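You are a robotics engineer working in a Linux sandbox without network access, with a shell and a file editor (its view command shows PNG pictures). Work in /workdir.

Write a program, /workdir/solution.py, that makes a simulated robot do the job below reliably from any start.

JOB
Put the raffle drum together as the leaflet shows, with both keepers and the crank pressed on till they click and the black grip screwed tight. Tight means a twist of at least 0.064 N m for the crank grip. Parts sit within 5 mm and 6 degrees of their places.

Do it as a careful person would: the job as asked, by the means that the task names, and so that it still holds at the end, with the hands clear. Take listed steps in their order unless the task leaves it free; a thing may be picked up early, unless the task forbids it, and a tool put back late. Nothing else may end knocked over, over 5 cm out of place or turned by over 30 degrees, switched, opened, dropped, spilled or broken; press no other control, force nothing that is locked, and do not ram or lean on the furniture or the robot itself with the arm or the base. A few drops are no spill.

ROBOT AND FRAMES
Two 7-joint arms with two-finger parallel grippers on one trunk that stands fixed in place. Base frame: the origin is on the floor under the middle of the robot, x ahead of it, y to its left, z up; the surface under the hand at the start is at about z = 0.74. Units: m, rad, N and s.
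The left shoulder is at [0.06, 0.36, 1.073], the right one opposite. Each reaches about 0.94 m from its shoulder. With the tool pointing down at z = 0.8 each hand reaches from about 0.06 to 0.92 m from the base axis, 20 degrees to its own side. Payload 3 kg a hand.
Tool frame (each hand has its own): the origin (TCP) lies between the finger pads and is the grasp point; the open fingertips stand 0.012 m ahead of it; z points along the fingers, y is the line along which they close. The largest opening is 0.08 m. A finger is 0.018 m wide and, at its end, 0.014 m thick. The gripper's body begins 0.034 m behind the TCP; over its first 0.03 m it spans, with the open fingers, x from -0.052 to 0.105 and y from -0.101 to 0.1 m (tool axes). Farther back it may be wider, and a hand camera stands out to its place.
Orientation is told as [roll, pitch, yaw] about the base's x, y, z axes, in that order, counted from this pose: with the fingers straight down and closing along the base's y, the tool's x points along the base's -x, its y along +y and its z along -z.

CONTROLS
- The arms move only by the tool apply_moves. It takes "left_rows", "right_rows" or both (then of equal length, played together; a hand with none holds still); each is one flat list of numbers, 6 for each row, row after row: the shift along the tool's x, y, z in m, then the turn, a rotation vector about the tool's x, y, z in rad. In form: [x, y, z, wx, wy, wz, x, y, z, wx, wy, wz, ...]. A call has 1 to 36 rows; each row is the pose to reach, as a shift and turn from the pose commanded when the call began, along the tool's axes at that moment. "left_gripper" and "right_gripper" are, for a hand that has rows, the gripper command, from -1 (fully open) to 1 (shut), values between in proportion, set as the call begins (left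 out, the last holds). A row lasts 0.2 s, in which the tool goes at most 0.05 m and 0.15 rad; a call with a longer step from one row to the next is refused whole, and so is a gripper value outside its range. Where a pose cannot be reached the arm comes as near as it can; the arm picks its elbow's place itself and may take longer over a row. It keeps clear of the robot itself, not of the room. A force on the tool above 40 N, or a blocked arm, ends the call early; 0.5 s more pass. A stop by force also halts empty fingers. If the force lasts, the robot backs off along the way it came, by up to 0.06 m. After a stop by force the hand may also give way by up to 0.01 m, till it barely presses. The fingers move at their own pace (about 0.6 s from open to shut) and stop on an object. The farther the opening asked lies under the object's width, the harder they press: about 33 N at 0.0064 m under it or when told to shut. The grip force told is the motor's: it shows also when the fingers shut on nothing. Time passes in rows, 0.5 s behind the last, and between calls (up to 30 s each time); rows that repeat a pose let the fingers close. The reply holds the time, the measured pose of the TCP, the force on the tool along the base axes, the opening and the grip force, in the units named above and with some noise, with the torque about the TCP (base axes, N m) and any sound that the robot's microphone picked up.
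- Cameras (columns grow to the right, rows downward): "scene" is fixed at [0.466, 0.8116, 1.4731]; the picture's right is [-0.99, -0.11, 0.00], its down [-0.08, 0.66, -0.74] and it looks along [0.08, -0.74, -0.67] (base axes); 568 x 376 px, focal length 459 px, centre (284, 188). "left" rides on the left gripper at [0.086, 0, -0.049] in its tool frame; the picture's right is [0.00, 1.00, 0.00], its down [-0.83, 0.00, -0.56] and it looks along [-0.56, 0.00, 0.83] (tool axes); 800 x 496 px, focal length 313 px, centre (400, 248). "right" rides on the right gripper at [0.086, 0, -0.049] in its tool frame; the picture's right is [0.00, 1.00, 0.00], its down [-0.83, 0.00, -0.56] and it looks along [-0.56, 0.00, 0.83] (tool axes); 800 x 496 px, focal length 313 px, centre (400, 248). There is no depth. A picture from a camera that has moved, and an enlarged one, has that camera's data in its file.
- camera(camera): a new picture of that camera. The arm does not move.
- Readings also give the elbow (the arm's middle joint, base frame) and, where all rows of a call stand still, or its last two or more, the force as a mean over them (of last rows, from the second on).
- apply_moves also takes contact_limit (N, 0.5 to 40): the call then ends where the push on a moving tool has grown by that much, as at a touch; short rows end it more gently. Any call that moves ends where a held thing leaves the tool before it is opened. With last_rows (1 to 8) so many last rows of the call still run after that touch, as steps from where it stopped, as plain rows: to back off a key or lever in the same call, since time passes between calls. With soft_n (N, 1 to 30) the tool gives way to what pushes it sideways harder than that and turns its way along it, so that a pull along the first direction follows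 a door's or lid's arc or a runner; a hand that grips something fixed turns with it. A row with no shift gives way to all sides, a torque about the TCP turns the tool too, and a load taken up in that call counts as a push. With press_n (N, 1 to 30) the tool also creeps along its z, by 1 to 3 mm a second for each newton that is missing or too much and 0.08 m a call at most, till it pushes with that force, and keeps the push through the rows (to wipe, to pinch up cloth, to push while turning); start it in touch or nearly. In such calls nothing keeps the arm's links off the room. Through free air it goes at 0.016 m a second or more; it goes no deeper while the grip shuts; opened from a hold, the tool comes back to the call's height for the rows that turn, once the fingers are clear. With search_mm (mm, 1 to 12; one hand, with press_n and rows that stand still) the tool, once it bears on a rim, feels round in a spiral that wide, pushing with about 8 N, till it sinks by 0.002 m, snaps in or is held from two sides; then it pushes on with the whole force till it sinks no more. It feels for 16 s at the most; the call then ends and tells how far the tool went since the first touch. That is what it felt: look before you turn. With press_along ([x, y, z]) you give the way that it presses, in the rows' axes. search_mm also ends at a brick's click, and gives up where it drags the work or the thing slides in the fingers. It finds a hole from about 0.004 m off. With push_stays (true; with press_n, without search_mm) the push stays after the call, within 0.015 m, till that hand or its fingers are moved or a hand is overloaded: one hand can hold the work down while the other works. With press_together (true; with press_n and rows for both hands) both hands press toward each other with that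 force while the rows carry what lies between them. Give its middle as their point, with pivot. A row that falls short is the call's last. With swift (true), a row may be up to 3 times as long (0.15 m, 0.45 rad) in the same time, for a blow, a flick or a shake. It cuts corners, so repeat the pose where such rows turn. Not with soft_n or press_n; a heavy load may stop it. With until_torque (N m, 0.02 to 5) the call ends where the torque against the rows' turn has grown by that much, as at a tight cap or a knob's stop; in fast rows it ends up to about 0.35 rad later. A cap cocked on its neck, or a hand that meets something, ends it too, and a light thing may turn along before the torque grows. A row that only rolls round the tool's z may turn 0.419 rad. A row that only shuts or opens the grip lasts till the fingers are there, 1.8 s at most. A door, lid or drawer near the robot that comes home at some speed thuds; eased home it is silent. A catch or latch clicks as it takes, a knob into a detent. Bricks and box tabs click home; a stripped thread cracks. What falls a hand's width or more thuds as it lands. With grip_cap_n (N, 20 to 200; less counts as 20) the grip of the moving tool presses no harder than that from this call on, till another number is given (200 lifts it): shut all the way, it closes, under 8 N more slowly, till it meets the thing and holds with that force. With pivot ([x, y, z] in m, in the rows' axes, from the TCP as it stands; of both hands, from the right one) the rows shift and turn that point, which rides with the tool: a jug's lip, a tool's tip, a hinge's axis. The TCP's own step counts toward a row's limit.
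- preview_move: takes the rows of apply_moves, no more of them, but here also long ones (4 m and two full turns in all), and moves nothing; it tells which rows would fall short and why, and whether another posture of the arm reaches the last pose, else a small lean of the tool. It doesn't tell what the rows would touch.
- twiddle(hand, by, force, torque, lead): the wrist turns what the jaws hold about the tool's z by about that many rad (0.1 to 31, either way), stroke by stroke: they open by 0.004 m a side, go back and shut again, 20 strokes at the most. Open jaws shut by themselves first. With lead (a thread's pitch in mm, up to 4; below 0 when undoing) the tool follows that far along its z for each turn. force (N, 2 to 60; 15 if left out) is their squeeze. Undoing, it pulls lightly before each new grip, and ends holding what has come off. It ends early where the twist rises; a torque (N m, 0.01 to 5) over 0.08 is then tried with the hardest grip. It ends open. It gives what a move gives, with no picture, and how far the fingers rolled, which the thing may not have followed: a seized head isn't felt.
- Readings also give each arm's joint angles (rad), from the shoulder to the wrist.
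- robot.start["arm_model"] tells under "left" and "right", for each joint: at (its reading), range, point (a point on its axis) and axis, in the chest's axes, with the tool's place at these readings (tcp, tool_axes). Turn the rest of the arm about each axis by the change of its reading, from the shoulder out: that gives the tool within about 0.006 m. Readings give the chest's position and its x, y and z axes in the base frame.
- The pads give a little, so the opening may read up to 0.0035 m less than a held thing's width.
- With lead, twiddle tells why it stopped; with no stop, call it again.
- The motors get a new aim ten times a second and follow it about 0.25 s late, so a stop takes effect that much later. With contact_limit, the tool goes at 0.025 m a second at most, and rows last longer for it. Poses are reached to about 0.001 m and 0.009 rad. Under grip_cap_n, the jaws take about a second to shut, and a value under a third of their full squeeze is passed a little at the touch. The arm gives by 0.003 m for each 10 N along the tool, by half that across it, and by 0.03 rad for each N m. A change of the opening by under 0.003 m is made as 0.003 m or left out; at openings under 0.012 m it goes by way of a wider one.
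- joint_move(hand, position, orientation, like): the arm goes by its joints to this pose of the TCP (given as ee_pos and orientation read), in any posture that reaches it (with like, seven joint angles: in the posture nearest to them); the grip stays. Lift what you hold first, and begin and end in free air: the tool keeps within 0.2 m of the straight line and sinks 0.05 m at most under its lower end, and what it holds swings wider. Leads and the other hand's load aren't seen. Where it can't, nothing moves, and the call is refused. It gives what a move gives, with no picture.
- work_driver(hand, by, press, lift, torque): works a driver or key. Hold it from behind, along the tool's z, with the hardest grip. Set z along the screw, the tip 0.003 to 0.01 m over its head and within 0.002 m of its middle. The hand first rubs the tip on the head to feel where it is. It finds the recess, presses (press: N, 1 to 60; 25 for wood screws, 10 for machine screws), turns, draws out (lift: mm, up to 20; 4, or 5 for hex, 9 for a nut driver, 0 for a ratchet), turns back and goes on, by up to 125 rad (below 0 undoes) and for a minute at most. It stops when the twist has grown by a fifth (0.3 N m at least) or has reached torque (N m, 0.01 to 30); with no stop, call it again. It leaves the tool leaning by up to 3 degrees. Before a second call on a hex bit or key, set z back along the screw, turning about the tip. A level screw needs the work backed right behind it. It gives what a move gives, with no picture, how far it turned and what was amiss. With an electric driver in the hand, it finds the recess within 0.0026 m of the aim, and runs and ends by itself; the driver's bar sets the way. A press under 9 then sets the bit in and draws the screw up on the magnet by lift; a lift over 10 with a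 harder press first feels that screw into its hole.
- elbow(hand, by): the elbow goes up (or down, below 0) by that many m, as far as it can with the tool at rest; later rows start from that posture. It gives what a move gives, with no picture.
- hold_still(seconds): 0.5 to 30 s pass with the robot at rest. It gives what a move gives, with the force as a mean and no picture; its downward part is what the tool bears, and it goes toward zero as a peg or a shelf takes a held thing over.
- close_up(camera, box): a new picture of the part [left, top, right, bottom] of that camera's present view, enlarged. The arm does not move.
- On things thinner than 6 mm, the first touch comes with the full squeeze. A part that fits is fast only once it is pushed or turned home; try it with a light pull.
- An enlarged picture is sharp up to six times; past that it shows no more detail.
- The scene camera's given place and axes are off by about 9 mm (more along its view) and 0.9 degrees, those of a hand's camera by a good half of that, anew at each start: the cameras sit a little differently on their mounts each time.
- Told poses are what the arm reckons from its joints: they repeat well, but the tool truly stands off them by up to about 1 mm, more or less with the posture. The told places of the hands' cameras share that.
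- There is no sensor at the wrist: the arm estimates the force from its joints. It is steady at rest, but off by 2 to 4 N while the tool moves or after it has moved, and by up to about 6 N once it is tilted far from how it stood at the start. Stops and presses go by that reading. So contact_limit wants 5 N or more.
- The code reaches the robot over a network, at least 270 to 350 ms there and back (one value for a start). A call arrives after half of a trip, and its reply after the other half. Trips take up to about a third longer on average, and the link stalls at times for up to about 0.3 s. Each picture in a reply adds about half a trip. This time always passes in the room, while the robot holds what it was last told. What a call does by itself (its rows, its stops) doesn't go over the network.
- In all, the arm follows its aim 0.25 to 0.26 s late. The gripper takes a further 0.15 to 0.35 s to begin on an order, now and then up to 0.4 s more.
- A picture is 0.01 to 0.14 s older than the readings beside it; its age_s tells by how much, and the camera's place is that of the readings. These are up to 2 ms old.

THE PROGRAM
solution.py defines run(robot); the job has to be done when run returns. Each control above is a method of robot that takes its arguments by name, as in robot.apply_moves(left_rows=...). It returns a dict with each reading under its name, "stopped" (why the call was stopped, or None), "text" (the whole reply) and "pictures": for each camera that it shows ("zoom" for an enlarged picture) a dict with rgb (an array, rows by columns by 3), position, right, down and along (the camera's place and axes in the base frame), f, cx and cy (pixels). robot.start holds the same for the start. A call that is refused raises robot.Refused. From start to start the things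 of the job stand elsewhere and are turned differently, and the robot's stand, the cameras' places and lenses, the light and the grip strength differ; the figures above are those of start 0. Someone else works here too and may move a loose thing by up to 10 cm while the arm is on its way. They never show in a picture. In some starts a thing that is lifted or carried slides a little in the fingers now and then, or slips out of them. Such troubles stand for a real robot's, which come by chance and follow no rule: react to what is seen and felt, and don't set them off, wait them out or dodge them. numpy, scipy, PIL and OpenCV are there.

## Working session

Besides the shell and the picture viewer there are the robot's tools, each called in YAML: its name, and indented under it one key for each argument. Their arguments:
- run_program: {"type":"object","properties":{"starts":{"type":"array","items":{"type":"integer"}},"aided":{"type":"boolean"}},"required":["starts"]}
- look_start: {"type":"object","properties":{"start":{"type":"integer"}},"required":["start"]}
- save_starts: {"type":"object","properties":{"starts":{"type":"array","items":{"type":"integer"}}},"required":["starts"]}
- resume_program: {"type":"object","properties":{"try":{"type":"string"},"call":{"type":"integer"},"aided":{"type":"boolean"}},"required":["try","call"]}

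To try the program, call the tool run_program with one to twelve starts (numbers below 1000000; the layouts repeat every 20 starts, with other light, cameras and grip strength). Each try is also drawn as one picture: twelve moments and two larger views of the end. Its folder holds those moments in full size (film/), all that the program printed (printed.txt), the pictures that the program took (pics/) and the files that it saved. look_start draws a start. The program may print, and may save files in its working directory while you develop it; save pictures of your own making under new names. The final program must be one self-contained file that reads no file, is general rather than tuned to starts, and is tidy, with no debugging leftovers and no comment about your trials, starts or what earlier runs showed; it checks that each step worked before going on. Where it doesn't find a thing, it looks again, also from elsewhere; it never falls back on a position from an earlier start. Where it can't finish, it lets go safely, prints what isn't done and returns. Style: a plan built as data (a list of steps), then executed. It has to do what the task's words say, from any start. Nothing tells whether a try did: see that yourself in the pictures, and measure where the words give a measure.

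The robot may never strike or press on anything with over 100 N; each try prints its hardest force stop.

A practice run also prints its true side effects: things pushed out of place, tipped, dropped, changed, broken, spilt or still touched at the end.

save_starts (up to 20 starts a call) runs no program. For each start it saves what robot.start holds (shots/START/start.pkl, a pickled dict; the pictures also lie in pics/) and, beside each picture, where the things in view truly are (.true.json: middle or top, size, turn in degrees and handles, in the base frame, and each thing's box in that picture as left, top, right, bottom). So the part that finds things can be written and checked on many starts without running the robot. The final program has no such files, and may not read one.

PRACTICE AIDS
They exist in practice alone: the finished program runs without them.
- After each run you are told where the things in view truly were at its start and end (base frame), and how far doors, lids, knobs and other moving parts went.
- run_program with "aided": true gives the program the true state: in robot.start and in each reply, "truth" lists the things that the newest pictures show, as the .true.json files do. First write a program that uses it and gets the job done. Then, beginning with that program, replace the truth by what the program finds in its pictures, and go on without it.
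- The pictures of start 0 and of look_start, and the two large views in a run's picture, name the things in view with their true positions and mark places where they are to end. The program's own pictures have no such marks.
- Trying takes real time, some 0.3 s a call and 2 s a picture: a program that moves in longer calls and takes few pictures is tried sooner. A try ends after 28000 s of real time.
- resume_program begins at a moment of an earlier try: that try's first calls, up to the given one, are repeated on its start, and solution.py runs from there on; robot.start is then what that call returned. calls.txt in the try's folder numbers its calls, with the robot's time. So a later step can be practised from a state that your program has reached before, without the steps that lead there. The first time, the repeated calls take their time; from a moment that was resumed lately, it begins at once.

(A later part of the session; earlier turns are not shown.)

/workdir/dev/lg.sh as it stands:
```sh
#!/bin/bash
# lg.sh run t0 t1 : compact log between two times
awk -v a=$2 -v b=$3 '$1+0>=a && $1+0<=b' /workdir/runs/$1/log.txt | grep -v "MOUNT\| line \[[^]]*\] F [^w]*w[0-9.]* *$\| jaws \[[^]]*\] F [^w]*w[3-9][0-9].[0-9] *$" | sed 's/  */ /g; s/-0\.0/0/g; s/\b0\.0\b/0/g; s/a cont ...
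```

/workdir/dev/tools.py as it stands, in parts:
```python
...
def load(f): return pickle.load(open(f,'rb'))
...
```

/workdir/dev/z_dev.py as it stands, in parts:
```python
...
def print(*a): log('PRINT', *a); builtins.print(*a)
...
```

```bash
cd /workdir && W=140 dev/lg.sh 030_start122 33 112 | grep -v "leaflet\|on_a_seat" | head -40; grep -h "a contact\|stopped in row" runs/030_start122/log.txt | head -3; sed -n 20,32p runs/030_start122/calls.txt | cut -c1-220
```

```text
 33.1 search base [0.659, 0.048, 0.741] True
 33.1 search drum [0.669, 0.279, 0.795] True
 33.1 search post [0.655, -0.246, 0.747] True
 33.1 search post [0.697, -0.153, 0.747] True
 33.1 search sign [0.509, 0.015, 0.746] True
 33.1 search crank [0.58, -0.129, 0.742] True
 33.1 search grip [0.476, -0.108, 0.751] True
 33.1 search keeper [0.44, 0.177, 0.742] True
 33.1 search keeper [0.584, 0.387, 0.742] True
 33.1 BRING post post
 33.1 PICK post right g[5] c0.8 at[0.697, -0.153, 0.747]
 33.1 TAKE post right g[5] c0.8 at[0.697, -0.153, 0.747]
 57.9 sight post [4] 0.94/1.00 [0.4 0.8 2.1 | -0.1 0 0] 
 63.3 . r touch [0.6 -0.6 -9.1 | 0 0 -0.1] F [1.3, -0.7, 1.6] w62.0 stopped in row 15 (right hand): the force on the tool changed by as mu 
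 63.3 PRINT Setback while trying to stand both posts in the base: the fingers met something on the way to the post.
 63.3 SURVEY
 96.2 sight base [5, 7, 9, 11] 0.98/1.00 [-0.3 0.4 0.2 | 0 0 0] 
 96.2 sight drum [5, 7, 9, 11] 0.83/1.00 [-0.3 -0.2 -0.3 | 0 0 -0.1] 
 96.2 sight post [5, 7, 9, 11] 0.96/1.00 [0 -0.2 -0.6 | 0 0 0] 
 96.2 sight post [5, 7, 9, 11] 0.27/1.00 [-0.1 -3.1 -2.8 | -4.2 0 0] 
 96.2 sight sign [5, 7, 9, 11] 0.93/0.86 [0 0.2 -0.2 | 0 0 0] 
 96.2 sight crank [5, 7, 9, 11] 0.89/1.00 [-0.3 0.3 0.2 | 0 0 0.2] 
 96.2 sight grip [5, 7, 9, 11] 0.82/1.00 [0.1 0 0.3 | 0 0 0] 
 96.2 sight keeper [5, 7, 9, 11] 0.91/1.00 [0.4 0 0.3 | 0 0 -0.2] 
 96.2 sight keeper [5, 7, 9, 11] 0.93/1.00 [-0.4 -0.4 0.8 | 0 0 -0.4] 
 96.2 search post [0.664, -0.129, 0.747] True
  63.3      . r touch [0.6 -0.6 -9.1 | 0.0 0.0 -0.1] F [1.3, -0.7, 1.6] w62.0 stopped in row 15 (right hand): the force on the tool changed by as mu  
 211.7     . l touch [-0.5 0.3 -4.0 | 0.0 0.1 0.1] F [-0.5, -0.7, 1.9] w30.0 stopped in row 17 (left hand): the force on the tool changed by as muc  
 322.2     . r touch [-0.7 -0.1 -2.8 | 0.2 0.1 0.2] F [1.1, 0.6, 1.4] w30.0 stopped in row 17 (right hand): the force on the tool changed by as mu  
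20 26.0 s joint_move
21 27.9 s joint_move
22 28.2 s camera
23 31.1 s joint_move
24 33.1 s joint_move
25 51.9 s apply_moves
26 54.9 s joint_move
27 57.9 s joint_move
28 58.2 s close_up
29 59.4 s apply_moves
30 63.3 s apply_moves
31 65.4 s apply_moves
32 68.3 s joint_move
```

View /workdir/runs/030_start138/film.png

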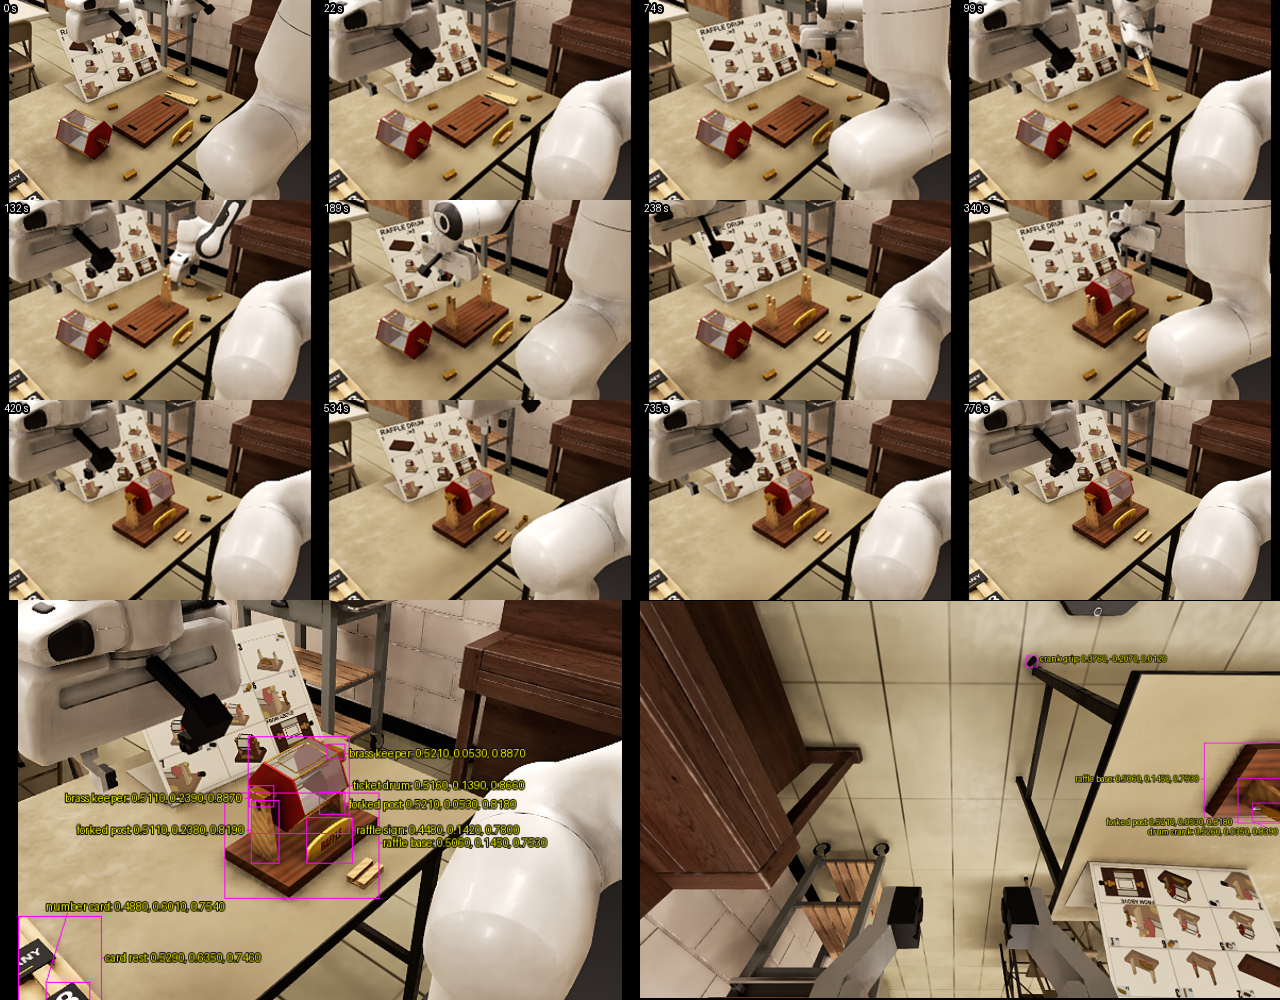

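```bash
cd /workdir && cat dev/m4_arm.py dev/m5_find.py
```

```text
# ---------------------------------------------------------------- the arms

DOWN = pose(turn=np.diag([-1.0, 1, -1]))


class Setback(Exception):
    """A check has failed; the step may be tried again."""


class Slide(Setback):
    """A part has slid so far in the fingers that its moves have to be planned anew."""


class Kinematics:
    """An arm whose joints turn about z, y, z, y, z, y, z when it stands straight up."""

    AXES = (2, 1, 2, 1, 2, 1, 2)

    def __init__(self, model, chest):
        points, axes = np.array(model["point"] + [model["tcp"]]), unit(model["axis"])
        for i, angle in enumerate(model["at"]):
            R = Rotation.from_rotvec(-angle * axes[i]).as_matrix()
            points[i + 1:] = (points[i + 1:] - points[i]) @ R.T + points[i]
            axes[i + 1:] = axes[i + 1:] @ R.T
        self.signs = np.sign(axes[range(7), self.AXES])
        self.shoulder = points[0] + chest
        self.upper, self.fore, self.hand = (np.diff(points[[0, 3, 5, 7]], axis=0)) * (1, 0, 1)
        self.low, self.high = np.array(model["range"]).T

    def links(self, q):
        """The poses of elbow, wrist and tool."""
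        R = list(itertools.accumulate([turns(a, v) for a, v in zip(self.AXES, q * self.signs)], np.matmul))
        elbow = self.shoulder + R[2] @ self.upper
        wrist = elbow + R[3] @ self.fore
        return pose(elbow, R[3]), pose(wrist, R[4]), pose(wrist + R[5] @ self.hand, R[6])

    def tool(self, q):
        return self.links(q)[2]

    def balls(self, q):
        """Centres and radii of balls that enclose the arm behind the gripper."""
        elbow, wrist, tool = self.links(q)
        balls = [(elbow, (0, 0.035, 0), 0.075), (elbow, (0, -0.035, 0), 0.075)]
        balls += [(wrist, (0, 0, z), 0.062) for z in (-0.3, -0.22, 0)]
        balls += [(wrist, (0, side * y, z), r) for side in (-1, 1)
                  for y, z, r in ((0.075, 0, 0.055), (0.08, -0.07, 0.04), (0.06, -0.14, 0.04))]
        balls += [(tool, (0, 0, z), 0.052) for z in (-0.13, -0.17, -0.21, -0.24)]
        balls += [(tool, (0.045, side * 0.045, -0.125), 0.03) for side in (-1, 1)]
        return np.array([(*apply(T, centre), radius) for T, centre, radius in balls])

    def leeway(self, q):
        """How far (rad) postures are from the joints' ends and from the stretched arm."""
        return np.minimum(np.minimum(q - self.low, self.high - q).min(-1), (q[..., 3] - 0.55) * 0.7)

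    def postures(self, T, leeway=0.05):
        """Joint angles that put the tool at T, sampled over the last joint's range."""
        q7 = np.tile(np.arange(self.low[6], self.high[6], 0.02) * self.signs[6], 2)
        branch = np.repeat([1, -1], len(q7) // 2)
        R6 = T[:3, :3] @ turns(2, -q7)
        reach = T[:3, 3] - R6 @ self.hand - self.shoulder
        l1, l2 = np.linalg.norm(self.upper), np.linalg.norm(self.fore)
        with np.errstate(invalid="ignore"):
            bend = np.arccos((np.sum(reach ** 2, 1) - l1 ** 2 - l2 ** 2) / (2 * l1 * l2))
            q4 = bend + np.arctan2(*self.upper[::2]) - np.arctan2(*self.fore[::2])
            a = turns(1, -q4) @ self.upper + self.fore
            b = np.einsum("nji,nj->ni", R6, reach)
            q6 = branch * np.arccos(a[:, 2] / np.hypot(b[:, 0], b[:, 2])) - np.arctan2(b[:, 0], b[:, 2])
        c = np.einsum("nij,nj->ni", turns(1, q6), b)
        q5 = np.arctan2(a[:, 1], a[:, 0]) - np.arctan2(c[:, 1], c[:, 0])
        R3 = R6 @ turns(1, -q6) @ turns(2, -q5) @ turns(1, -q4)
        q = np.vstack([np.c_[np.arctan2(s * R3[:, 1, 2], s * R3[:, 0, 2]), s * np.arccos(R3[:, 2, 2].clip(-1, 1)),
                             np.arctan2(s * R3[:, 2, 1], -s * R3[:, 2, 0]), q4, q5, q6, q7] for s in (1, -1)])
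        q = q[~np.isnan(q).any(1)] * self.signs
        middle = (self.low + self.high) / 2
        q = wrap(q - middle) + middle
        return q[self.leeway(q) > leeway]

    def nearest(self, T, q, leeway=0.05):
        """The posture for T that the arm takes when it comes from q on a short way, or None."""
        Q = self.postures(T, leeway)
        distance = np.linalg.norm(Q - q, axis=1)
        if len(Q) and distance.min() < 0.5 + np.dot(gap(self.tool(q), T), (7, 1.5)):
            return Q[distance.argmin()]

    def easiest(self, T):
        Q = self.postures(T)
        return Q[self.strain(Q).argmin()]

    def strain(self, q):
        """A cost that favours postures with the elbow up and the joints far from their ends."""
        return 0.25 / (self.leeway(q) + 0.05) + 0.6 * q[..., 2] ** 2 + 0.3 * q[..., 0] ** 2


class Arm:
    """One arm with its gripper and camera. It keeps count of the pose last commanded, since rows start there."""

    def __init__(self, robot, name, readings):
        self.robot, self.name, self.readings = robot, name, readings
        self.kin = Kinematics(readings["arm_model"][name], readings["chest position"])
        self.side = np.sign(self.kin.shoulder[1])
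        self.parked = self.kin.easiest(pose((0.36, 0.5 * self.side, 1.12)) @ DOWN)
        self.aim, self.clicks = self.T, 0
        self.fix = self.grasp = self.load = self.way_out = None

    def reading(self, name):
        return np.array(self.readings[f"{self.name}_{name}"])

    @property
    def T(self):
        return pose(self.reading("ee_pos"), Rotation.from_euler("xyz", self.reading("orientation")).as_matrix()) @ DOWN

    @property
    def q(self):
        return self.reading("joint angles")

    @property
    def width(self):
        return float(self.reading("width"))

    def resistance(self, way):
        return -self.reading("ft_force") @ way

    def call(self, control, **arguments):
        reply = control(**arguments)
        self.readings.update(reply)
        self.clicks += "snap" in reply["text"]
        if reply["stopped"]:
            self.aim = self.T
        if self.load and self.width < self.grasp.width / 3:
            thing, self.load, self.grasp = self.load, None, None
            thing.lay(None)
            raise Setback(f"the {thing.kind.name} slipped out of the fingers")
        return reply

    def follow(self, poses, pace=25 * MM, touch=None):
        """Goes through the poses on straight lines. With `touch` (N), tells whether a touch ended it."""
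        path = [self.aim]
        for T in poses:
            start = path[-1]
            count = int(np.ceil(max(*np.divide(gap(start, T), (pace, 0.085)), 1)))
            path += [blend(start, T, (i + 1) / count) for i in range(count)]
        options = {"contact_limit": touch} if touch else {}
        for first in range(1, len(path), 36):
            rows = [twist(inv(self.aim) @ T) for T in path[first:first + 36]]
            self.aim = path[first:first + 36][-1]
            stopped = self.call(self.robot.apply_moves, **{f"{self.name}_rows": np.ravel(rows).tolist()},
                                **options)["stopped"]
            if stopped and not touch:
                raise Setback(f"the {self.name} arm was stopped: {stopped}")
            if stopped:
                return True
            if np.any(np.greater(gap(self.T, self.aim), (0.025, 0.12))):
                self.swing(self.q)
                raise Setback(f"the {self.name} arm fell short of its aim")
        return False

    def roll(self, angle):
        self.follow(rolling(self.aim, angle))

    def jaws(self, opening):
        command = float(np.clip(1 - opening / 0.04, -1, 1))
        self.call(self.robot.apply_moves, **{f"{self.name}_rows": [0.0] * 6, f"{self.name}_gripper": command})

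    def swing(self, q):
        """Goes to a posture by the joints, in strides that the arm accepts."""
        stops = np.linspace(self.q, q, 4 * int(np.abs(q - self.q)[:6].max() / 0.9 + 1) + 1)
        while len(stops) > 1:
            stride = next((n for n in (4, 2, 3, 1, 5, 6, 8) if n < len(stops) and self.reaches(stops[n])), None)
            if stride is None:
                raise Setback(f"the {self.name} arm refused a move")
            stops = stops[stride:]

    def reaches(self, q):
        """Makes one move by the joints; tells whether it was accepted."""
        T = self.kin.tool(q)
        R = (T @ DOWN)[:3, :3]
        yaw = heading(R[:, 0])
        R = turns(2, -yaw) @ R
        angles = np.array([np.arctan2(-R[1, 2], R[1, 1]), np.arctan2(-R[2, 0], R[0, 0]), yaw])
        before, self.aim = self.aim, T
        try:
            stopped = self.call(self.robot.joint_move, hand=self.name, position=T[:3, 3].tolist(),
                                orientation=angles.tolist(), like=q.tolist())["stopped"]
        except self.robot.Refused:
            self.aim = before
            return False
        if stopped:
            raise Setback(f"the {self.name} arm was stopped: {stopped}")
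        return True

    def picture(self, points=None, zoom=4):
        """The camera's whole picture, or the part of it around some points, enlarged."""
        if points is not None:
            whole = self.robot.start["pictures"][self.name]
            size = np.array(whole["rgb"].shape[1::-1])
            local = apply(inv(self.T @ MOUNT @ self.fix), points)
            pixels = (whole["f"] * local[:, :2] / np.maximum(local[:, 2:], 1e-3) + size / 2).clip(0, size)
            half = size / 2 * max(1 / zoom, *(np.ptp(pixels, axis=0) + 50) / size)
            if half[0] < 0.45 * size[0]:
                middle = ((pixels.min(0) + pixels.max(0)) / 2).clip(half, size - half)
                part = np.r_[middle - half, middle + half].clip(0, np.r_[size, size]).tolist()
                return self.robot.close_up(camera=self.name, box=part)["pictures"]["zoom"]
        return self.robot.camera(camera=self.name)["pictures"][self.name]

    def calibrate(self):
        """Finds how the camera sits on its mount; tells whether that worked."""
        self.jaws(0.08)
        self.fix, _ = locate_camera([self.picture()], np.eye(4), 4 * MM, steps=4)
        pads = [self.picture(apply(self.T, [(0, y, 0.002)]), zoom=5) for y in (-0.045, 0.045)]
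        fix, score = locate_camera(pads, self.fix, 1 * MM)
        self.fix = fix if score > 0.8 else None
        return score > 0.8


# ---------------------------------------------------------------- finding things on the table

TABLE = 0.741
AREA = np.array([(0.18, -0.7), (1.15, 0.7)])


class Overhead:
    """Views redrawn as seen from above, at any height over the table. Edges that the `earlier` views show too
    don't count."""

    def __init__(self, views, cell, area=AREA, earlier=()):
        self.views, self.cell, self.origin = views, cell, area[0]
        self.grid = np.dstack(np.meshgrid(*(np.arange(a, b, cell) for a, b in area.T), indexing="ij"))
        self.shape = self.grid.shape[:2]
        self.masks = [255 * v.uncovered(2).astype(np.uint8) for v in views]
        self.earlier = earlier and Overhead(earlier, cell, area)
        self.fields = {}

    def pictures(self, height):
        """Each view's picture at that height, and where it is valid."""
        for view, mask in zip(self.views, self.masks):
            to_camera = (inv(view.camera) @ pose((*self.origin, TABLE + height)))[:3]
            lens = np.array([(view.f, 0, view.middle[0]), (0, view.f, view.middle[1]), Z])
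            H = lens @ to_camera[:, (1, 0, 3)] * (self.cell, self.cell, 1)
            rgb, valid = (cv2.warpPerspective(image, H, self.shape[::-1],
                                              flags=cv2.INTER_LINEAR | cv2.WARP_INVERSE_MAP)
                          for image in (view.rgb, mask))
            yield rgb, cv2.erode(valid, np.ones((5, 5))) > 250

    def field(self, height):
        """The direction of the edges (as a doubled angle), strong where all views agree on it."""
        level = round(height / self.cell)
        if level not in self.fields:
            total, count = np.zeros((2, *self.shape), np.float32), np.zeros(self.shape, np.float32)
            for rgb, valid in self.pictures(level * self.cell):
                xx, yy, xy = gradient_products(rgb, 0.8)
                total += np.array([yy - xx, -2 * xy]) * (valid / (xx + yy + 0.03))
                count += valid
            self.fields[level] = total / np.maximum(count, 0.6 * len(self.views))
            if self.earlier:
                self.fields[level] -= self.earlier.field(height)
        return self.fields[level]

    def near_tone(self, tone, height):
        """The cells near which a third of the views or more show that tone."""
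        points = np.dstack([self.grid, np.full(self.shape, TABLE + height)])
        votes = sum(cv2.remap(cv2.blur(v.tones[tone].astype(np.float32), (11, 11)),
                              v.project(points).astype(np.float32), None, cv2.INTER_NEAREST) > 0.1
                    for v in self.views)
        return votes >= len(self.views) / 4

    def candidates(self, kind, rest, count):
        """The poses in which a thing resting that way lines up best with the edges."""
        at, along, _ = kind.solid.seen_edges(apply(inv(rest), 5 * Z))
        at, along = apply(rest, at), along @ rest[:3, :3].T
        chosen = spread(at, 60)
        at, angles = at[chosen], heading(along[chosen].T)
        middle = (at[:, :2].min(0) + at[:, :2].max(0)) / 2
        flat = (at[:, :2] - middle) / self.cell
        rim = int(np.linalg.norm(flat, axis=1).max()) + 2
        fields = {z: np.pad(self.field(z * self.cell), ((0, 0), (rim, rim), (rim, rim)))
                  for z in set(np.round(at[:, 2] / self.cell))}
        best, best_yaw = np.zeros((2, *self.shape), np.float32)
        for yaw in np.linspace(0, 2 * np.pi, 2 * rim + 8, endpoint=False):
            score = np.zeros(self.shape, np.float32)
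            cells = np.round(flat @ turns(2, yaw)[:2, :2].T).astype(int) + rim
            for (i, j), z, angle in zip(cells, np.round(at[:, 2] / self.cell), 2 * (angles + yaw)):
                for plane, weight in zip(fields[z], (np.cos(angle), np.sin(angle))):
                    cv2.scaleAdd(plane[i:i + self.shape[0], j:j + self.shape[1]], weight / len(at), score, score)
            best_yaw[score > best] = yaw
            best = np.maximum(best, score)
        if kind.tone:
            best *= self.near_tone(kind.tone, apply(rest, kind.solid.centre)[2])
        peaks = np.argwhere((best > 0.15) & (best == cv2.dilate(best, np.ones((7, 7)))))
        peaks = sorted(map(tuple, peaks), key=lambda p: -best[p])[:count]
        return [(best[p], pose((*self.grid[p], TABLE), Z * best_yaw[p]) @ pose((*-middle, 0)) @ rest) for p in peaks]


def gradient_products(rgb, blur):
    dx, dy = (cv2.Sobel(np.sqrt(rgb + 10), -1, *order, scale=1 / 8) for order in ((0, 1), (1, 0)))
    return [cv2.GaussianBlur(cv2.transform(a * b, np.ones((1, 3))), (0, 0), blur)
            for a, b in ((dx, dx), (dy, dy), (dx, dy))]


def tone_match(kind, T, views):
    """How well the thing's colour fills its outline and stops there, in the better half of the views."""
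    matches = []
    for view in views:
        free = view.uncovered(1)
        inner, near, far = (view.covered([(kind.solid, T)], grow) & free for grow in (0, 2, 6))
        if inner.sum() > 30:
            tone = view.tones[kind.tone]
            matches.append(tone[inner].mean() - 2 * tone[far & ~near].sum() / max((far & ~near).sum(), 1))
    return np.mean(sorted(matches)[len(matches) // 2:]) if matches else 0.0


def fit_lying(solid, T, views, reach=5 * MM):
    return fit(solid, T, views, (10, 10, 0.6, 0.05, 0.05, 8), pose(apply(T, solid.centre)), reach)


def fit_leaning(solid, T, views, reach=6 * MM):
    return fit(solid, T, views, (5, 5, 5, 10, 10, 10), pose(apply(T, solid.centre)), reach)


def end_for_end(solid, T):
    middle = pose(apply(T, solid.centre * (solid is not DRUM)))
    return middle @ spin(Z, np.pi) @ inv(middle) @ T


def right_way_round(kind, T, views):
    """Decides between a lying thing's pose and the same turned end for end; tells whether that is beyond doubt."""
    ways = [T, end_for_end(kind.solid, T)]
    if kind is DRUMS:
        marks = [evidence(SQUARE_END, way, views, [(DRUM, way)]) for way in ways]
        return ways[np.argmax(marks)], np.ptp(marks) > 60
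    found, turned = (fit_lying(kind.solid, way, views) for way in ways)
    return turned.T if turned.score > found.score + 0.03 else T, True


def sightings(kind, overhead, taken, rests, settle=fit_lying):
    """Where a thing of that kind may lie outside the solids `taken`, with the merit of each sighting, best first."""
    def is_free(T, overlap):
        return all(clearance(kind.solid, T, *body, 0) > -overlap for body in taken)

    found = []
    for rest in rests:
        free = ((score, T) for score, T in overhead.candidates(kind, rest, 30) if is_free(T, kind.solid.radius / 7))
        for score, T in itertools.islice(free, 5 if kind.tone else 3):
            best = settle(kind.solid, T, overhead.views, max(2 * overhead.cell, 5 * MM))
            best.score += score + (tone_match(kind, best.T, overhead.views) if kind.tone else 0)
            found += [best] * is_free(best.T, 5 * MM)
    return sorted(found, reverse=True)


def any_rest(kind):
    """A part's ways to lie: on the table, on the sign's rest or the like, or on the base."""
    return [pose(height * Z) @ rest for height in (0, 0.013, 0.026) for rest in kind.rests]


def any_lean(kind):
    """A long part's ways to lean on something."""
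    leans = [spin(axis, angle * DEG) @ kind.rests[kind is SIGNS] for axis in (X, Y, -X, -Y) for angle in (14, 32)]
    return [pose(-apply(T, kind.solid.corners)[:, 2].min() * Z) @ T for T in leans if kind.solid.radius > 0.03]


def search(kind, views, taken, earlier=()):
    """The likeliest pose of a thing of that kind (or None), and whether that is beyond doubt."""
    overhead = Overhead(views, (4 if kind.solid.radius > 0.1 else 2.5) * MM, earlier=earlier)
    found = sightings(kind, overhead, taken, kind.rests[:1])
    if found and found[0].score > kind.merit:
        return right_way_round(kind, found[0].T, views)
    if not kind.grasps:
        return None, False
    found = max(sightings(kind, overhead, taken, any_rest(kind))
                + sightings(kind, overhead, taken, any_lean(kind), fit_leaning), default=None)
    return found.T if found and found.score > 0.6 * kind.merit else None, False


def examine(kind, T, views):
    """The pose, lying or leaning, that enlarged views show for a part near T; None if they don't show one."""
    solid, middle = kind.solid, apply(T, kind.solid.centre)[:2]
    overhead = Overhead(views, solid.radius / 30, np.array([middle - 2.2 * solid.radius, middle + 2.2 * solid.radius]))
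    lying = [found.T for found in (fit_lying(solid, T, views), *sightings(kind, overhead, [], any_rest(kind))[:10])]
    lying += [fit_lying(solid, end_for_end(solid, T), views).T for T in lying]
    leaning = [fit_leaning(solid, start, views).T for start in (T, *lying)]
    merits = [evidence(solid, T, views) * weight for poses, weight in ((lying, 1.2), (leaning, 1)) for T in poses]
    best = (lying + leaning)[np.argmax(merits)]
    if max(merits) > 0:
        return right_way_round(kind, best, views)[0] if kind is DRUMS else best


class TableTop:
    """Where the table is bare (or bears only the kit), and where other things lie on it."""

    CELL = 4 * MM
    CLUTTER = 0.022

    def __init__(self, views, kit):
        fine = Overhead(views, self.CELL / 2)
        rough, seen = np.zeros((2, *fine.grid[::2, ::2].shape[:2]), int)
        for rgb, valid in fine.pictures(0):
            detail = np.sqrt(cv2.GaussianBlur(rgb, (0, 0), 0.6)) - np.sqrt(cv2.GaussianBlur(rgb, (0, 0), 1.5))
            valid = ~grown(~valid, 2)
            rough += grown(valid & (np.linalg.norm(detail, axis=2) > 0.2), 2)[::2, ::2]
            seen += valid[::2, ::2]
        self.grid = fine.grid[::2, ::2]
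        smooth = np.where(seen > 0, rough < seen.clip(max=2), self.footprint(kit, 0.05)) | self.footprint(kit, 0.008)
        _, patches = cv2.connectedComponents((~grown(~smooth, 3)).astype(np.uint8))
        self.bare = ~grown(~grown(np.isin(patches, patches[self.footprint(kit)]) & (patches > 0), 7), 4)
        rows, columns = (np.flatnonzero(count > 0.35 * count.max()) for count in map(self.bare.sum, (1, 0)))
        top = np.zeros_like(self.bare)
        top[rows[0]:rows[-1], columns[0]:columns[-1]] = True
        self.front = self.grid[rows[0], 0, 0]
        self.clutter = top & grown(~grown(self.bare, 5), 2)

    def cells(self, points):
        cells = np.round((np.asarray(points)[..., :2] - AREA[0]) / self.CELL).astype(int)
        return cells.clip(0, np.array(self.grid.shape[:2]) - 1)

    def footprint(self, bodies, margin=0.0):
        mask = np.zeros(self.grid.shape[:2], np.uint8)
        for solid, T in bodies:
            cells = self.cells(apply(T, solid.corners))[:, ::-1]
            cv2.fillConvexPoly(mask, cv2.convexHull(cells.astype(np.int32)), 1)
        return grown(mask, round(margin / self.CELL))

    def space(self, bodies):
        """For each cell, the distance to the nearest of the bodies, other things or the table's edge."""
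        return cv2.distanceTransform((self.bare & ~self.footprint(bodies)).astype(np.uint8), cv2.DIST_L2, 5) * self.CELL

    def height(self, points):
        """How high the points are over the table and the other things on it."""
        return points[:, 2] - TABLE - self.CLUTTER * self.clutter[tuple(self.cells(points).T)]


def grown(mask, cells):
    disc = cv2.getStructuringElement(cv2.MORPH_ELLIPSE, (2 * cells + 1,) * 2)
    return cv2.dilate(mask.astype(np.uint8), disc) > 0
```

```bash
cd /workdir && cat dev/m7_sight.py
```

```text
# ---------------------------------------------------------------- keeping track of things

SEEN, SEEN_IN_HAND = 0.5, 0.62
SITE = box((-125, 160), (-75, 75), (0, 200)).corners


def look(bench, arm, points=None, zoom=4):
    """A view from the arm's camera, if points are given an enlarged one of these."""
    view, other = View(arm.picture(points, zoom), arm.fix), bench.other(arm)
    hands = gripper(view.tool, arm.width + 2.6 * MM * bool(arm.load))[1:] + gripper(other.T, other.width)
    view.scene = {thing: thing.body for thing in bench.placed()} | dict(enumerate(hands))
    return view


def sight(thing, views):
    """Fits a thing to the views: where it should be and, if it isn't plainly there, round about."""
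    solid, own, T = thing.kind.solid, [view.onto(thing) for view in views], thing.T

    def settle(start, reach=5 * MM):
        if thing.joint:
            return fit(solid, start, own, thing.joint.play, reach=reach)
        if thing.parent:
            return fit(solid, start, own, (0.5, 0.5, 0.5, 0.7, 0.7, 0.7), thing.parent.T, reach)
        return fit_lying(solid, start, own, reach)

    first, about = [T], [pose((x, y, 0)) @ T for x, y in itertools.product((0, -0.008, 0.008), repeat=2)]
    if thing.joint:
        first = [thing.parent.T @ thing.seat]
    if thing.joint is FORKS:
        first = [first[0] @ spin(X, twist(inv(first[0]) @ T)[3] + a * DEG) for a in (0, -10, 10, -22, 22)]
    if thing.joint is SQUARE:
        about += [T @ spin(Z, a * DEG) for a in (-10, 10, -20, 20)]
    if thing.kind is BASES:
        about += [T @ seat @ spin(Z, way * a * DEG) @ inv(seat)
                  for seat in MORTISE.seats for way in (-1, 1) for a in range(4, 33, 4)]
    return best_fit(map(settle, first), map(settle, [T]), (settle(start, 10 * MM) for start in about))


def locate(thing, views):
    """Corrects the place of a thing and of what it is mounted on; tells whether it is there."""
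    if thing.joint:
        locate(thing.parent, views)
    found = sight(thing, views)
    if seen(found):
        thing.T = found.T
    return seen(found)


def seen(found):
    return found.score > SEEN and found.share > 0.12


def in_sight(thing, view):
    return Matches(view.onto(thing), *thing.body, 1).share > 0.2


def aim_at_guide(joint, host, seat, views):
    """Corrects the host's place by the very hole or pin that the part has to meet."""
    slack = (1, 1, 0.01, 0.01, 0.01, 1 if joint is SLOT else 0.01)
    found = fit(joint.guide, host.T @ seat, [view.onto(host) for view in views], slack, reach=2 * MM)
    if found.score > 0.65:
        host.T = found.T @ inv(seat)


def sight_load(part, view):
    """Fits a part to a view from the hand that holds it; it may have slid, swung or rolled in the fingers."""
    solid, axis, own, tool = part.kind.solid, part.kind.axis, [view.onto(part)], view.tool
    slack, rolls = ((3, 1, 3, 0.5, 6, 3), [pose()]) if axis is None else (
        (3, 1, 3, 8, 8, 8), [spin(axis, roll * DEG) for roll in (0, -16, 16)])
    held = fit(solid, tool @ part.place, own, (1, 1, 0.03, 0.3, 0.1, 2), tool, 2.5 * MM)
    if held.score > 0.7 and abs((inv(tool) @ held.T @ inv(part.place))[0, 3]) < 0.5 * MM:
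        return held

    def slid(shifts, tilts):
        for (x, z), tilt, roll in itertools.product(shifts, tilts, rolls):
            start = tool @ pose((x * MM, 0, z * MM), Y * tilt * DEG) @ part.place @ roll
            yield fit(solid, start, own, slack, tool, 5 * MM)

    return best_fit([fit(solid, held.T, own, slack, tool, 1.5 * MM), *slid([(0, 0)], [0])],
                    slid([(0, 0), (0, 6), (-5, 0), (5, 0)], (0, -8, 8, -20, 20)),
                    slid(itertools.product((-12, 12, -20, 20, -28, 28), (-3, 4)), (0, -12, 12)),
                    slid([(0, 0), (0, 6)], [*range(-90, -29, 10), *range(30, 91, 10)]))


def find_roll(bench, views):
    """Decides which of the mounted drum's six sides is up: by the crank once that is on, else by the hatch."""
    drum, crank, grip = map(bench.the, (DRUMS, CRANKS, GRIPS))
    ways = [drum.T @ spin(X, k * 60 * DEG) for k in range(6)]
    if crank.joint:
        views = [view.onto(crank, grip) for view in views]
        marks = [evidence(CRANK, fit(CRANK, T @ crank.seat, views, SQUARE.play).T, views) for T in ways]
    else:
        marks = [evidence(HATCH, T, [view.onto(drum) for view in views]) for T in ways]
    if max(marks) > max(marks[0], 0) + 25:
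        drum.T = ways[np.argmax(marks)]


def on_a_seat(bench, kind, views):
    """The pose of a part of that kind that has dropped onto one of its free seats, or None."""
    joint = JOINT_OF.get(kind)
    seats = [host.T @ seat for host, seat in bench.free_seats(joint) if host.joint or host.kind is BASES] if joint else []
    found = max((fit(kind.solid, S @ pose(height * MM * Z), views, (1, 1, 4, 3, 3, 3), reach=5 * MM)
                 for S in seats for height in np.arange(0, joint.depth, 5)), default=None)
    return found.T if found and found.score > 0.7 and found.share > 0.3 else None


def stage(bench, views):
    """Brings the views' scenes up to date."""
    for view in views:
        view.scene |= {thing: thing.body for thing in bench.placed() if thing.parent not in bench.arms}


def find_fixtures(bench, views):
    """Finds the leaflet and the base, where they were or else anywhere on the table; tells whether it did."""
    leaflet, base, found = bench.the(LEAFLETS), bench.the(BASES), False
    for thing in (leaflet, base):
        found = thing.place is not None and locate(thing, views)
        if not found:
            taken = [leaflet.body] if thing is base and leaflet.place is not None else []
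            T, found = search(thing.kind, [view.onto(thing, *bench.mounted()) for view in views], taken)
            thing.place = T if found else thing.place
        stage(bench, views)
    return found and leaflet.place is not None


def take_stock(bench, views, site_views):
    """Checks that the parts are where they were and searches for those that aren't.

    Returns the parts that need a closer look, each with its likeliest pose."""
    sign, rest = bench.the(SIGNS), bench.the(RESTS)
    missing, doubtful = [], []
    stage(bench, site_views)
    for thing in bench.things:
        if thing.parent not in bench.arms and (thing.kind.grasps or thing is rest and sign.joint):
            found = thing.place is not None and sight(thing, site_views if thing.joint else views)
            if found and seen(found):
                thing.T = found.T
            elif not found or found.share > 0.3:
                missing.append(thing)
            if thing.joint is FORKS:
                find_roll(bench, site_views)
    views, site_views = ([view.onto(*missing) for view in some] for some in (views, site_views))
    for thing in missing:
        if thing is not rest and not thing.joint:
            thing.lay(None)
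    for thing in missing:
        taken = [other.body for other in bench.placed() if other not in (thing, rest)]
        T, sure = on_a_seat(bench, thing.kind, site_views) if site_views else None, True
        if T is None:
            T, sure = search(thing.kind, [view.onto(*bench.stands()) for view in views], taken, bench.first_views)
            sure = thing is rest or sure and not bench.top
        if T is not None and not sure:
            doubtful.append((thing, T))
        if T is not None and not thing.joint:
            thing.place = T
            if thing is sign and rest.place is None:
                rest.place = T @ inv(SIGNS.rests[0])
            stage(bench, views)
    return doubtful
```

```bash
cd /workdir && W=120 dev/lg.sh 030_start138 623 700 | grep "grip" | head -8; cat dev/t_lost.py; cat dev/t_off.py | head -40; grep -c examine runs/02[789]*/log.txt runs/030*/log.txt | grep -v ":0"
```

```text
 661.2 sight grip [74, 76, 78, 80] 0.91/1.00 [0 -0.8 0 | 2.9 0 -0.1] 
 661.2 MAKE_ROOM grip
 661.2 PRINT Setback while trying to start the grip on the crank's stud: found no way to get at the place of the grip.
 689.1 sight grip [82, 84, 86, 88] 0.93/1.00 [0 0.4 1.1 | -0.2 0 0] 
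 689.1 MAKE_ROOM grip
 689.1 PRINT Setback while trying to start the grip on the crank's stud: found no way to get at the place of the grip.
# replay every search for a lost part in dev runs
exec(open('/workdir/dev/t_off.py').read())
import re
for d in sorted(sum((glob.glob('/workdir/runs/'+a) for a in sys.argv[1:]),[])):
    name=d.split('/')[-1]; L=open(d+'/log.txt').read().split('\n'); ids=None
    for n,l in enumerate(L):
        if 'sight leaflet' in l: ids=eval(re.search(r'\[[0-9, ]*\]',l).group())
        if ' search ' in l and ids and len(ids)<5:
            ex=next((x for x in L[n:n+12] if 'examine' in x),'')
            b,P,R=bench_at(name,ids[0]); b0=bench_at(name,4)[0]; b.first_views=[R.view(i,b0.things) for i in range(4)]; stage(b0,b.first_views)
            views=[R.view(i,b.things) for i in ids]; site=[R.view(i+1,b.things) for i in ids]; ids=None; sc=[]
            _s=sightings
            def sightings(*a):
                r=_s(*a); sc.extend((f.score,apply(f.T,a[0].solid.centre)) for f in r); return r
            t0=time.time(); find_fixtures(b,views); D=take_stock(b,views,site); sightings=_s
            for t,T in D:
                c=apply(T,t.kind.solid.centre); top=max(s for s,p in sc if np.linalg.norm(p-c)<0.03); junk=max([s for s,p in sc if np.linalg.norm(p-c)>0.05],default=0)
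                close=[R.view(i,b.things).onto(t,*b.stands()) for i in eval(re.search(r'\[[0-9, ]*\]',ex).group())] if ex else []
                T2=examine(t.kind,T,close) if close and 'False' not in ex else examine(t.kind,T,[v.onto(t,*b.stands()) for v in site])
                print(name,t.kind.name,T[:3,3],'%.2f/%.2f'%(top,junk),T2 is not None and (T2[:3,3].round(3).tolist(),T2[2,:3].round(2).tolist()),'WAS',ex.split('] ',1)[-1],'%.0fs'%(time.time()-t0),flush=True)
            if not D: print(name,'nothing',l)
            elif os.environ.get('ROUTE'): t.lay(T2); print(P.at_hand(t.kind),[(m.action,m.arm.name,round(m.cost,1)) for m in P.route(t,JOINT_OF[t.kind]) or []],bool(cheapest(P.fishing(t,P.obstacles(t)))))
# offline Bench from a dev run's record: b,P,R=bench_at('026_start45', view id or None for the end)
import sys; _a=sys.argv; sys.argv=['x']
exec(open('/workdir/dev/t_plan.py').read())
exec(open('/workdir/dev/rec.py').read().split("if __name__")[0].split('\n',2)[2]); sys.argv=_a
def bench_at(name,n=None):
    R=Rec(name); s=int(name.split('start')[1]); st=load(f'/workdir/shots/{s%20}/start.pkl'); arms=[FA(None,k,st) for k in ('left','right')]
    b=Bench(arms,K); b.top=TableTop.__new__(TableTop); b.top.__dict__=R.top
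    for a in arms: a.put(a.parked)
    for t,(p,par,j,seat) in zip(b.things,R.end if n is None else R.views[n]['state']):
        t.place=p; t.parent=None if par is None else arms[par=='right'] if isinstance(par,str) else b.things[par]
        if j: t.joint=JOINT_OF[t.kind]; t.seat=min(t.joint.seats,key=lambda S:gap(S,seat)[0])
        if isinstance(par,str):
            g=min(t.kind.grasps,key=lambda g:np.dot(gap(g.G,inv(p)),(30,1))); t.parent.load=t; t.parent.grasp=g if gap(g.G,inv(p))[0]<4*MM and gap(g.G,inv(p))[1]<5*DEG else replace(g,G=inv(p)); t.parent.put(t.parent.q,g.width)
    return b,Planner(b),R
runs/027_start64/log.txt:1
runs/027_start65/log.txt:1
runs/027_start67/log.txt:2
runs/027_start68/log.txt:1
runs/027_start76/log.txt:1
runs/027_start78/log.txt:2
runs/028_start84/log.txt:1
runs/028_start85/log.txt:9
runs/028_start89/log.txt:1
runs/028_start94/log.txt:4
runs/029_start100/log.txt:1
runs/029_start105/log.txt:1
runs/029_start106/log.txt:4
runs/029_start109/log.txt:2
runs/029_start113/log.txt:2
runs/029_start118/log.txt:3
runs/029_start119/log.txt:5
runs/030_start122/log.txt:3
runs/030_start123/log.txt:1
runs/030_start127/log.txt:1
runs/030_start135/log.txt:1
runs/030_start138/log.txt:2
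```

save_starts:
  starts: [200,201,202,203,204,205,206,207,208,209,210,211,212,213,214,215,216,217,218,219]

```text
shots/200: start.pkl, pics/000_scene.true.json, pics/000_right.true.json, pics/000_left.true.json
shots/201: start.pkl, pics/000_scene.true.json, pics/000_right.true.json, pics/000_left.true.json
shots/202: start.pkl, pics/000_scene.true.json, pics/000_right.true.json, pics/000_left.true.json
shots/203: start.pkl, pics/000_scene.true.json, pics/000_right.true.json, pics/000_left.true.json
shots/204: start.pkl, pics/000_scene.true.json, pics/000_right.true.json, pics/000_left.true.json
shots/205: start.pkl, pics/000_scene.true.json, pics/000_right.true.json, pics/000_left.true.json
shots/206: start.pkl, pics/000_scene.true.json, pics/000_right.true.json, pics/000_left.true.json
shots/207: start.pkl, pics/000_scene.true.json, pics/000_right.true.json, pics/000_left.true.json
shots/208: start.pkl, pics/000_scene.true.json, pics/000_right.true.json, pics/000_left.true.json
shots/209: start.pkl, pics/000_scene.true.json, pics/000_right.true.json, pics/000_left.true.json
shots/210: start.pkl, pics/000_scene.true.json, pics/000_right.true.json, pics/000_left.true.json
shots/211: start.pkl, pics/000_scene.true.json, pics/000_right.true.json, pics/000_left.true.json
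shots/212: start.pkl, pics/000_scene.true.json, pics/000_right.true.json, pics/000_left.true.json
shots/213: start.pkl, pics/000_scene.true.json, pics/000_right.true.json, pics/000_left.true.json
shots/214: start.pkl, pics/000_scene.true.json, pics/000_right.true.json, pics/000_left.true.json
shots/215: start.pkl, pics/000_scene.true.json, pics/000_right.true.json, pics/000_left.true.json
shots/216: start.pkl, pics/000_scene.true.json, pics/000_right.true.json, pics/000_left.true.json
shots/217: start.pkl, pics/000_scene.true.json, pics/000_right.true.json, pics/000_left.true.json
shots/218: start.pkl, pics/000_scene.true.json, pics/000_right.true.json, pics/000_left.true.json
shots/219: start.pkl, pics/000_scene.true.json, pics/000_right.true.json, pics/000_left.true.json
```

save_starts:
  starts: [220,221,222,223,224,225,226,227,228,229,230,231,232,233,234,235,236,237,238,239]

```text
shots/220: start.pkl, pics/000_scene.true.json, pics/000_right.true.json, pics/000_left.true.json
shots/221: start.pkl, pics/000_scene.true.json, pics/000_right.true.json, pics/000_left.true.json
shots/222: start.pkl, pics/000_scene.true.json, pics/000_right.true.json, pics/000_left.true.json
shots/223: start.pkl, pics/000_scene.true.json, pics/000_right.true.json, pics/000_left.true.json
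shots/224: start.pkl, pics/000_scene.true.json, pics/000_right.true.json, pics/000_left.true.json
shots/225: start.pkl, pics/000_scene.true.json, pics/000_right.true.json, pics/000_left.true.json
shots/226: start.pkl, pics/000_scene.true.json, pics/000_right.true.json, pics/000_left.true.json
shots/227: start.pkl, pics/000_scene.true.json, pics/000_right.true.json, pics/000_left.true.json
shots/228: start.pkl, pics/000_scene.true.json, pics/000_right.true.json, pics/000_left.true.json
shots/229: start.pkl, pics/000_scene.true.json, pics/000_right.true.json, pics/000_left.true.json
shots/230: start.pkl, pics/000_scene.true.json, pics/000_right.true.json, pics/000_left.true.json
shots/231: start.pkl, pics/000_scene.true.json, pics/000_right.true.json, pics/000_left.true.json
shots/232: start.pkl, pics/000_scene.true.json, pics/000_right.true.json, pics/000_left.true.json
shots/233: start.pkl, pics/000_scene.true.json, pics/000_right.true.json, pics/000_left.true.json
shots/234: start.pkl, pics/000_scene.true.json, pics/000_right.true.json, pics/000_left.true.json
shots/235: start.pkl, pics/000_scene.true.json, pics/000_right.true.json, pics/000_left.true.json
shots/236: start.pkl, pics/000_scene.true.json, pics/000_right.true.json, pics/000_left.true.json
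shots/237: start.pkl, pics/000_scene.true.json, pics/000_right.true.json, pics/000_left.true.json
shots/238: start.pkl, pics/000_scene.true.json, pics/000_right.true.json, pics/000_left.true.json
shots/239: start.pkl, pics/000_scene.true.json, pics/000_right.true.json, pics/000_left.true.json
```

```bash
cd /workdir && cat > dev/t_light.py <<'E'
import glob,pickle,numpy as np,cv2
rows=[]
for d in glob.glob('/workdir/shots/*'):
    st=pickle.load(open(d+'/start.pkl','rb'))
    for c in ('left','right'):
        im=np.asarray(st['pictures'][c]['rgb'],np.float32); g=im.mean(2)
        noise=np.median(np.abs(g-cv2.blur(g,(3,3))))
        gr=lambda s:np.hypot(cv2.Sobel(cv2.GaussianBlur(g,(0,0),s),-1,1,0),cv2.Sobel(cv2.GaussianBlur(g,(0,0),s),-1,0,1))
        sharp=np.percentile(gr(0.3),99.5)/np.percentile(gr(2),99.5)
        m=im.reshape(-1,3).mean(0)
        rows.append((int(d.split('/')[-1]),c[0],np.percentile(g,75),(im.max(2)>250).mean(),noise,sharp,m[0]/m[2]))
for k,n in enumerate(['p75','sat','noise','sharp','r/b']):
    s=sorted(rows,key=lambda r:r[2+k]); f=lambda r:'%d%s:%.2f'%(r[0],r[1],r[2+k])
    print(n,*map(f,s[:5]),'... med',f(s[len(s)//2]),'...',*map(f,s[-5:]))
E
python dev/t_light.py
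```

```text
p75 216r:122.33 7r:123.33 237l:124.00 209r:128.67 200r:130.33 ... med 207l:164.00 ... 6l:193.67 206r:195.67 14l:196.00 227l:215.00 232l:228.33
sat 239r:0.00 231r:0.00 5r:0.00 17l:0.00 213l:0.00 ... med 201r:0.00 ... 218l:0.09 6l:0.10 217l:0.11 227l:0.25 232l:0.36
noise 11r:0.48 210r:0.52 14r:0.52 221r:0.52 218r:0.52 ... med 215l:0.85 ... 4l:1.63 11l:1.67 203r:1.67 222l:1.67 236l:1.78
sharp 217r:1.93 4r:1.99 239l:2.05 221l:2.07 202r:2.07 ... med 17r:2.65 ... 13l:3.34 218l:3.44 219l:3.45 236l:3.47 2r:3.54
r/b 208r:1.12 13r:1.13 208l:1.16 214r:1.20 225r:1.20 ... med 226l:1.38 ... 217r:1.56 15r:1.56 223r:1.60 221l:1.60 11l:1.61
```

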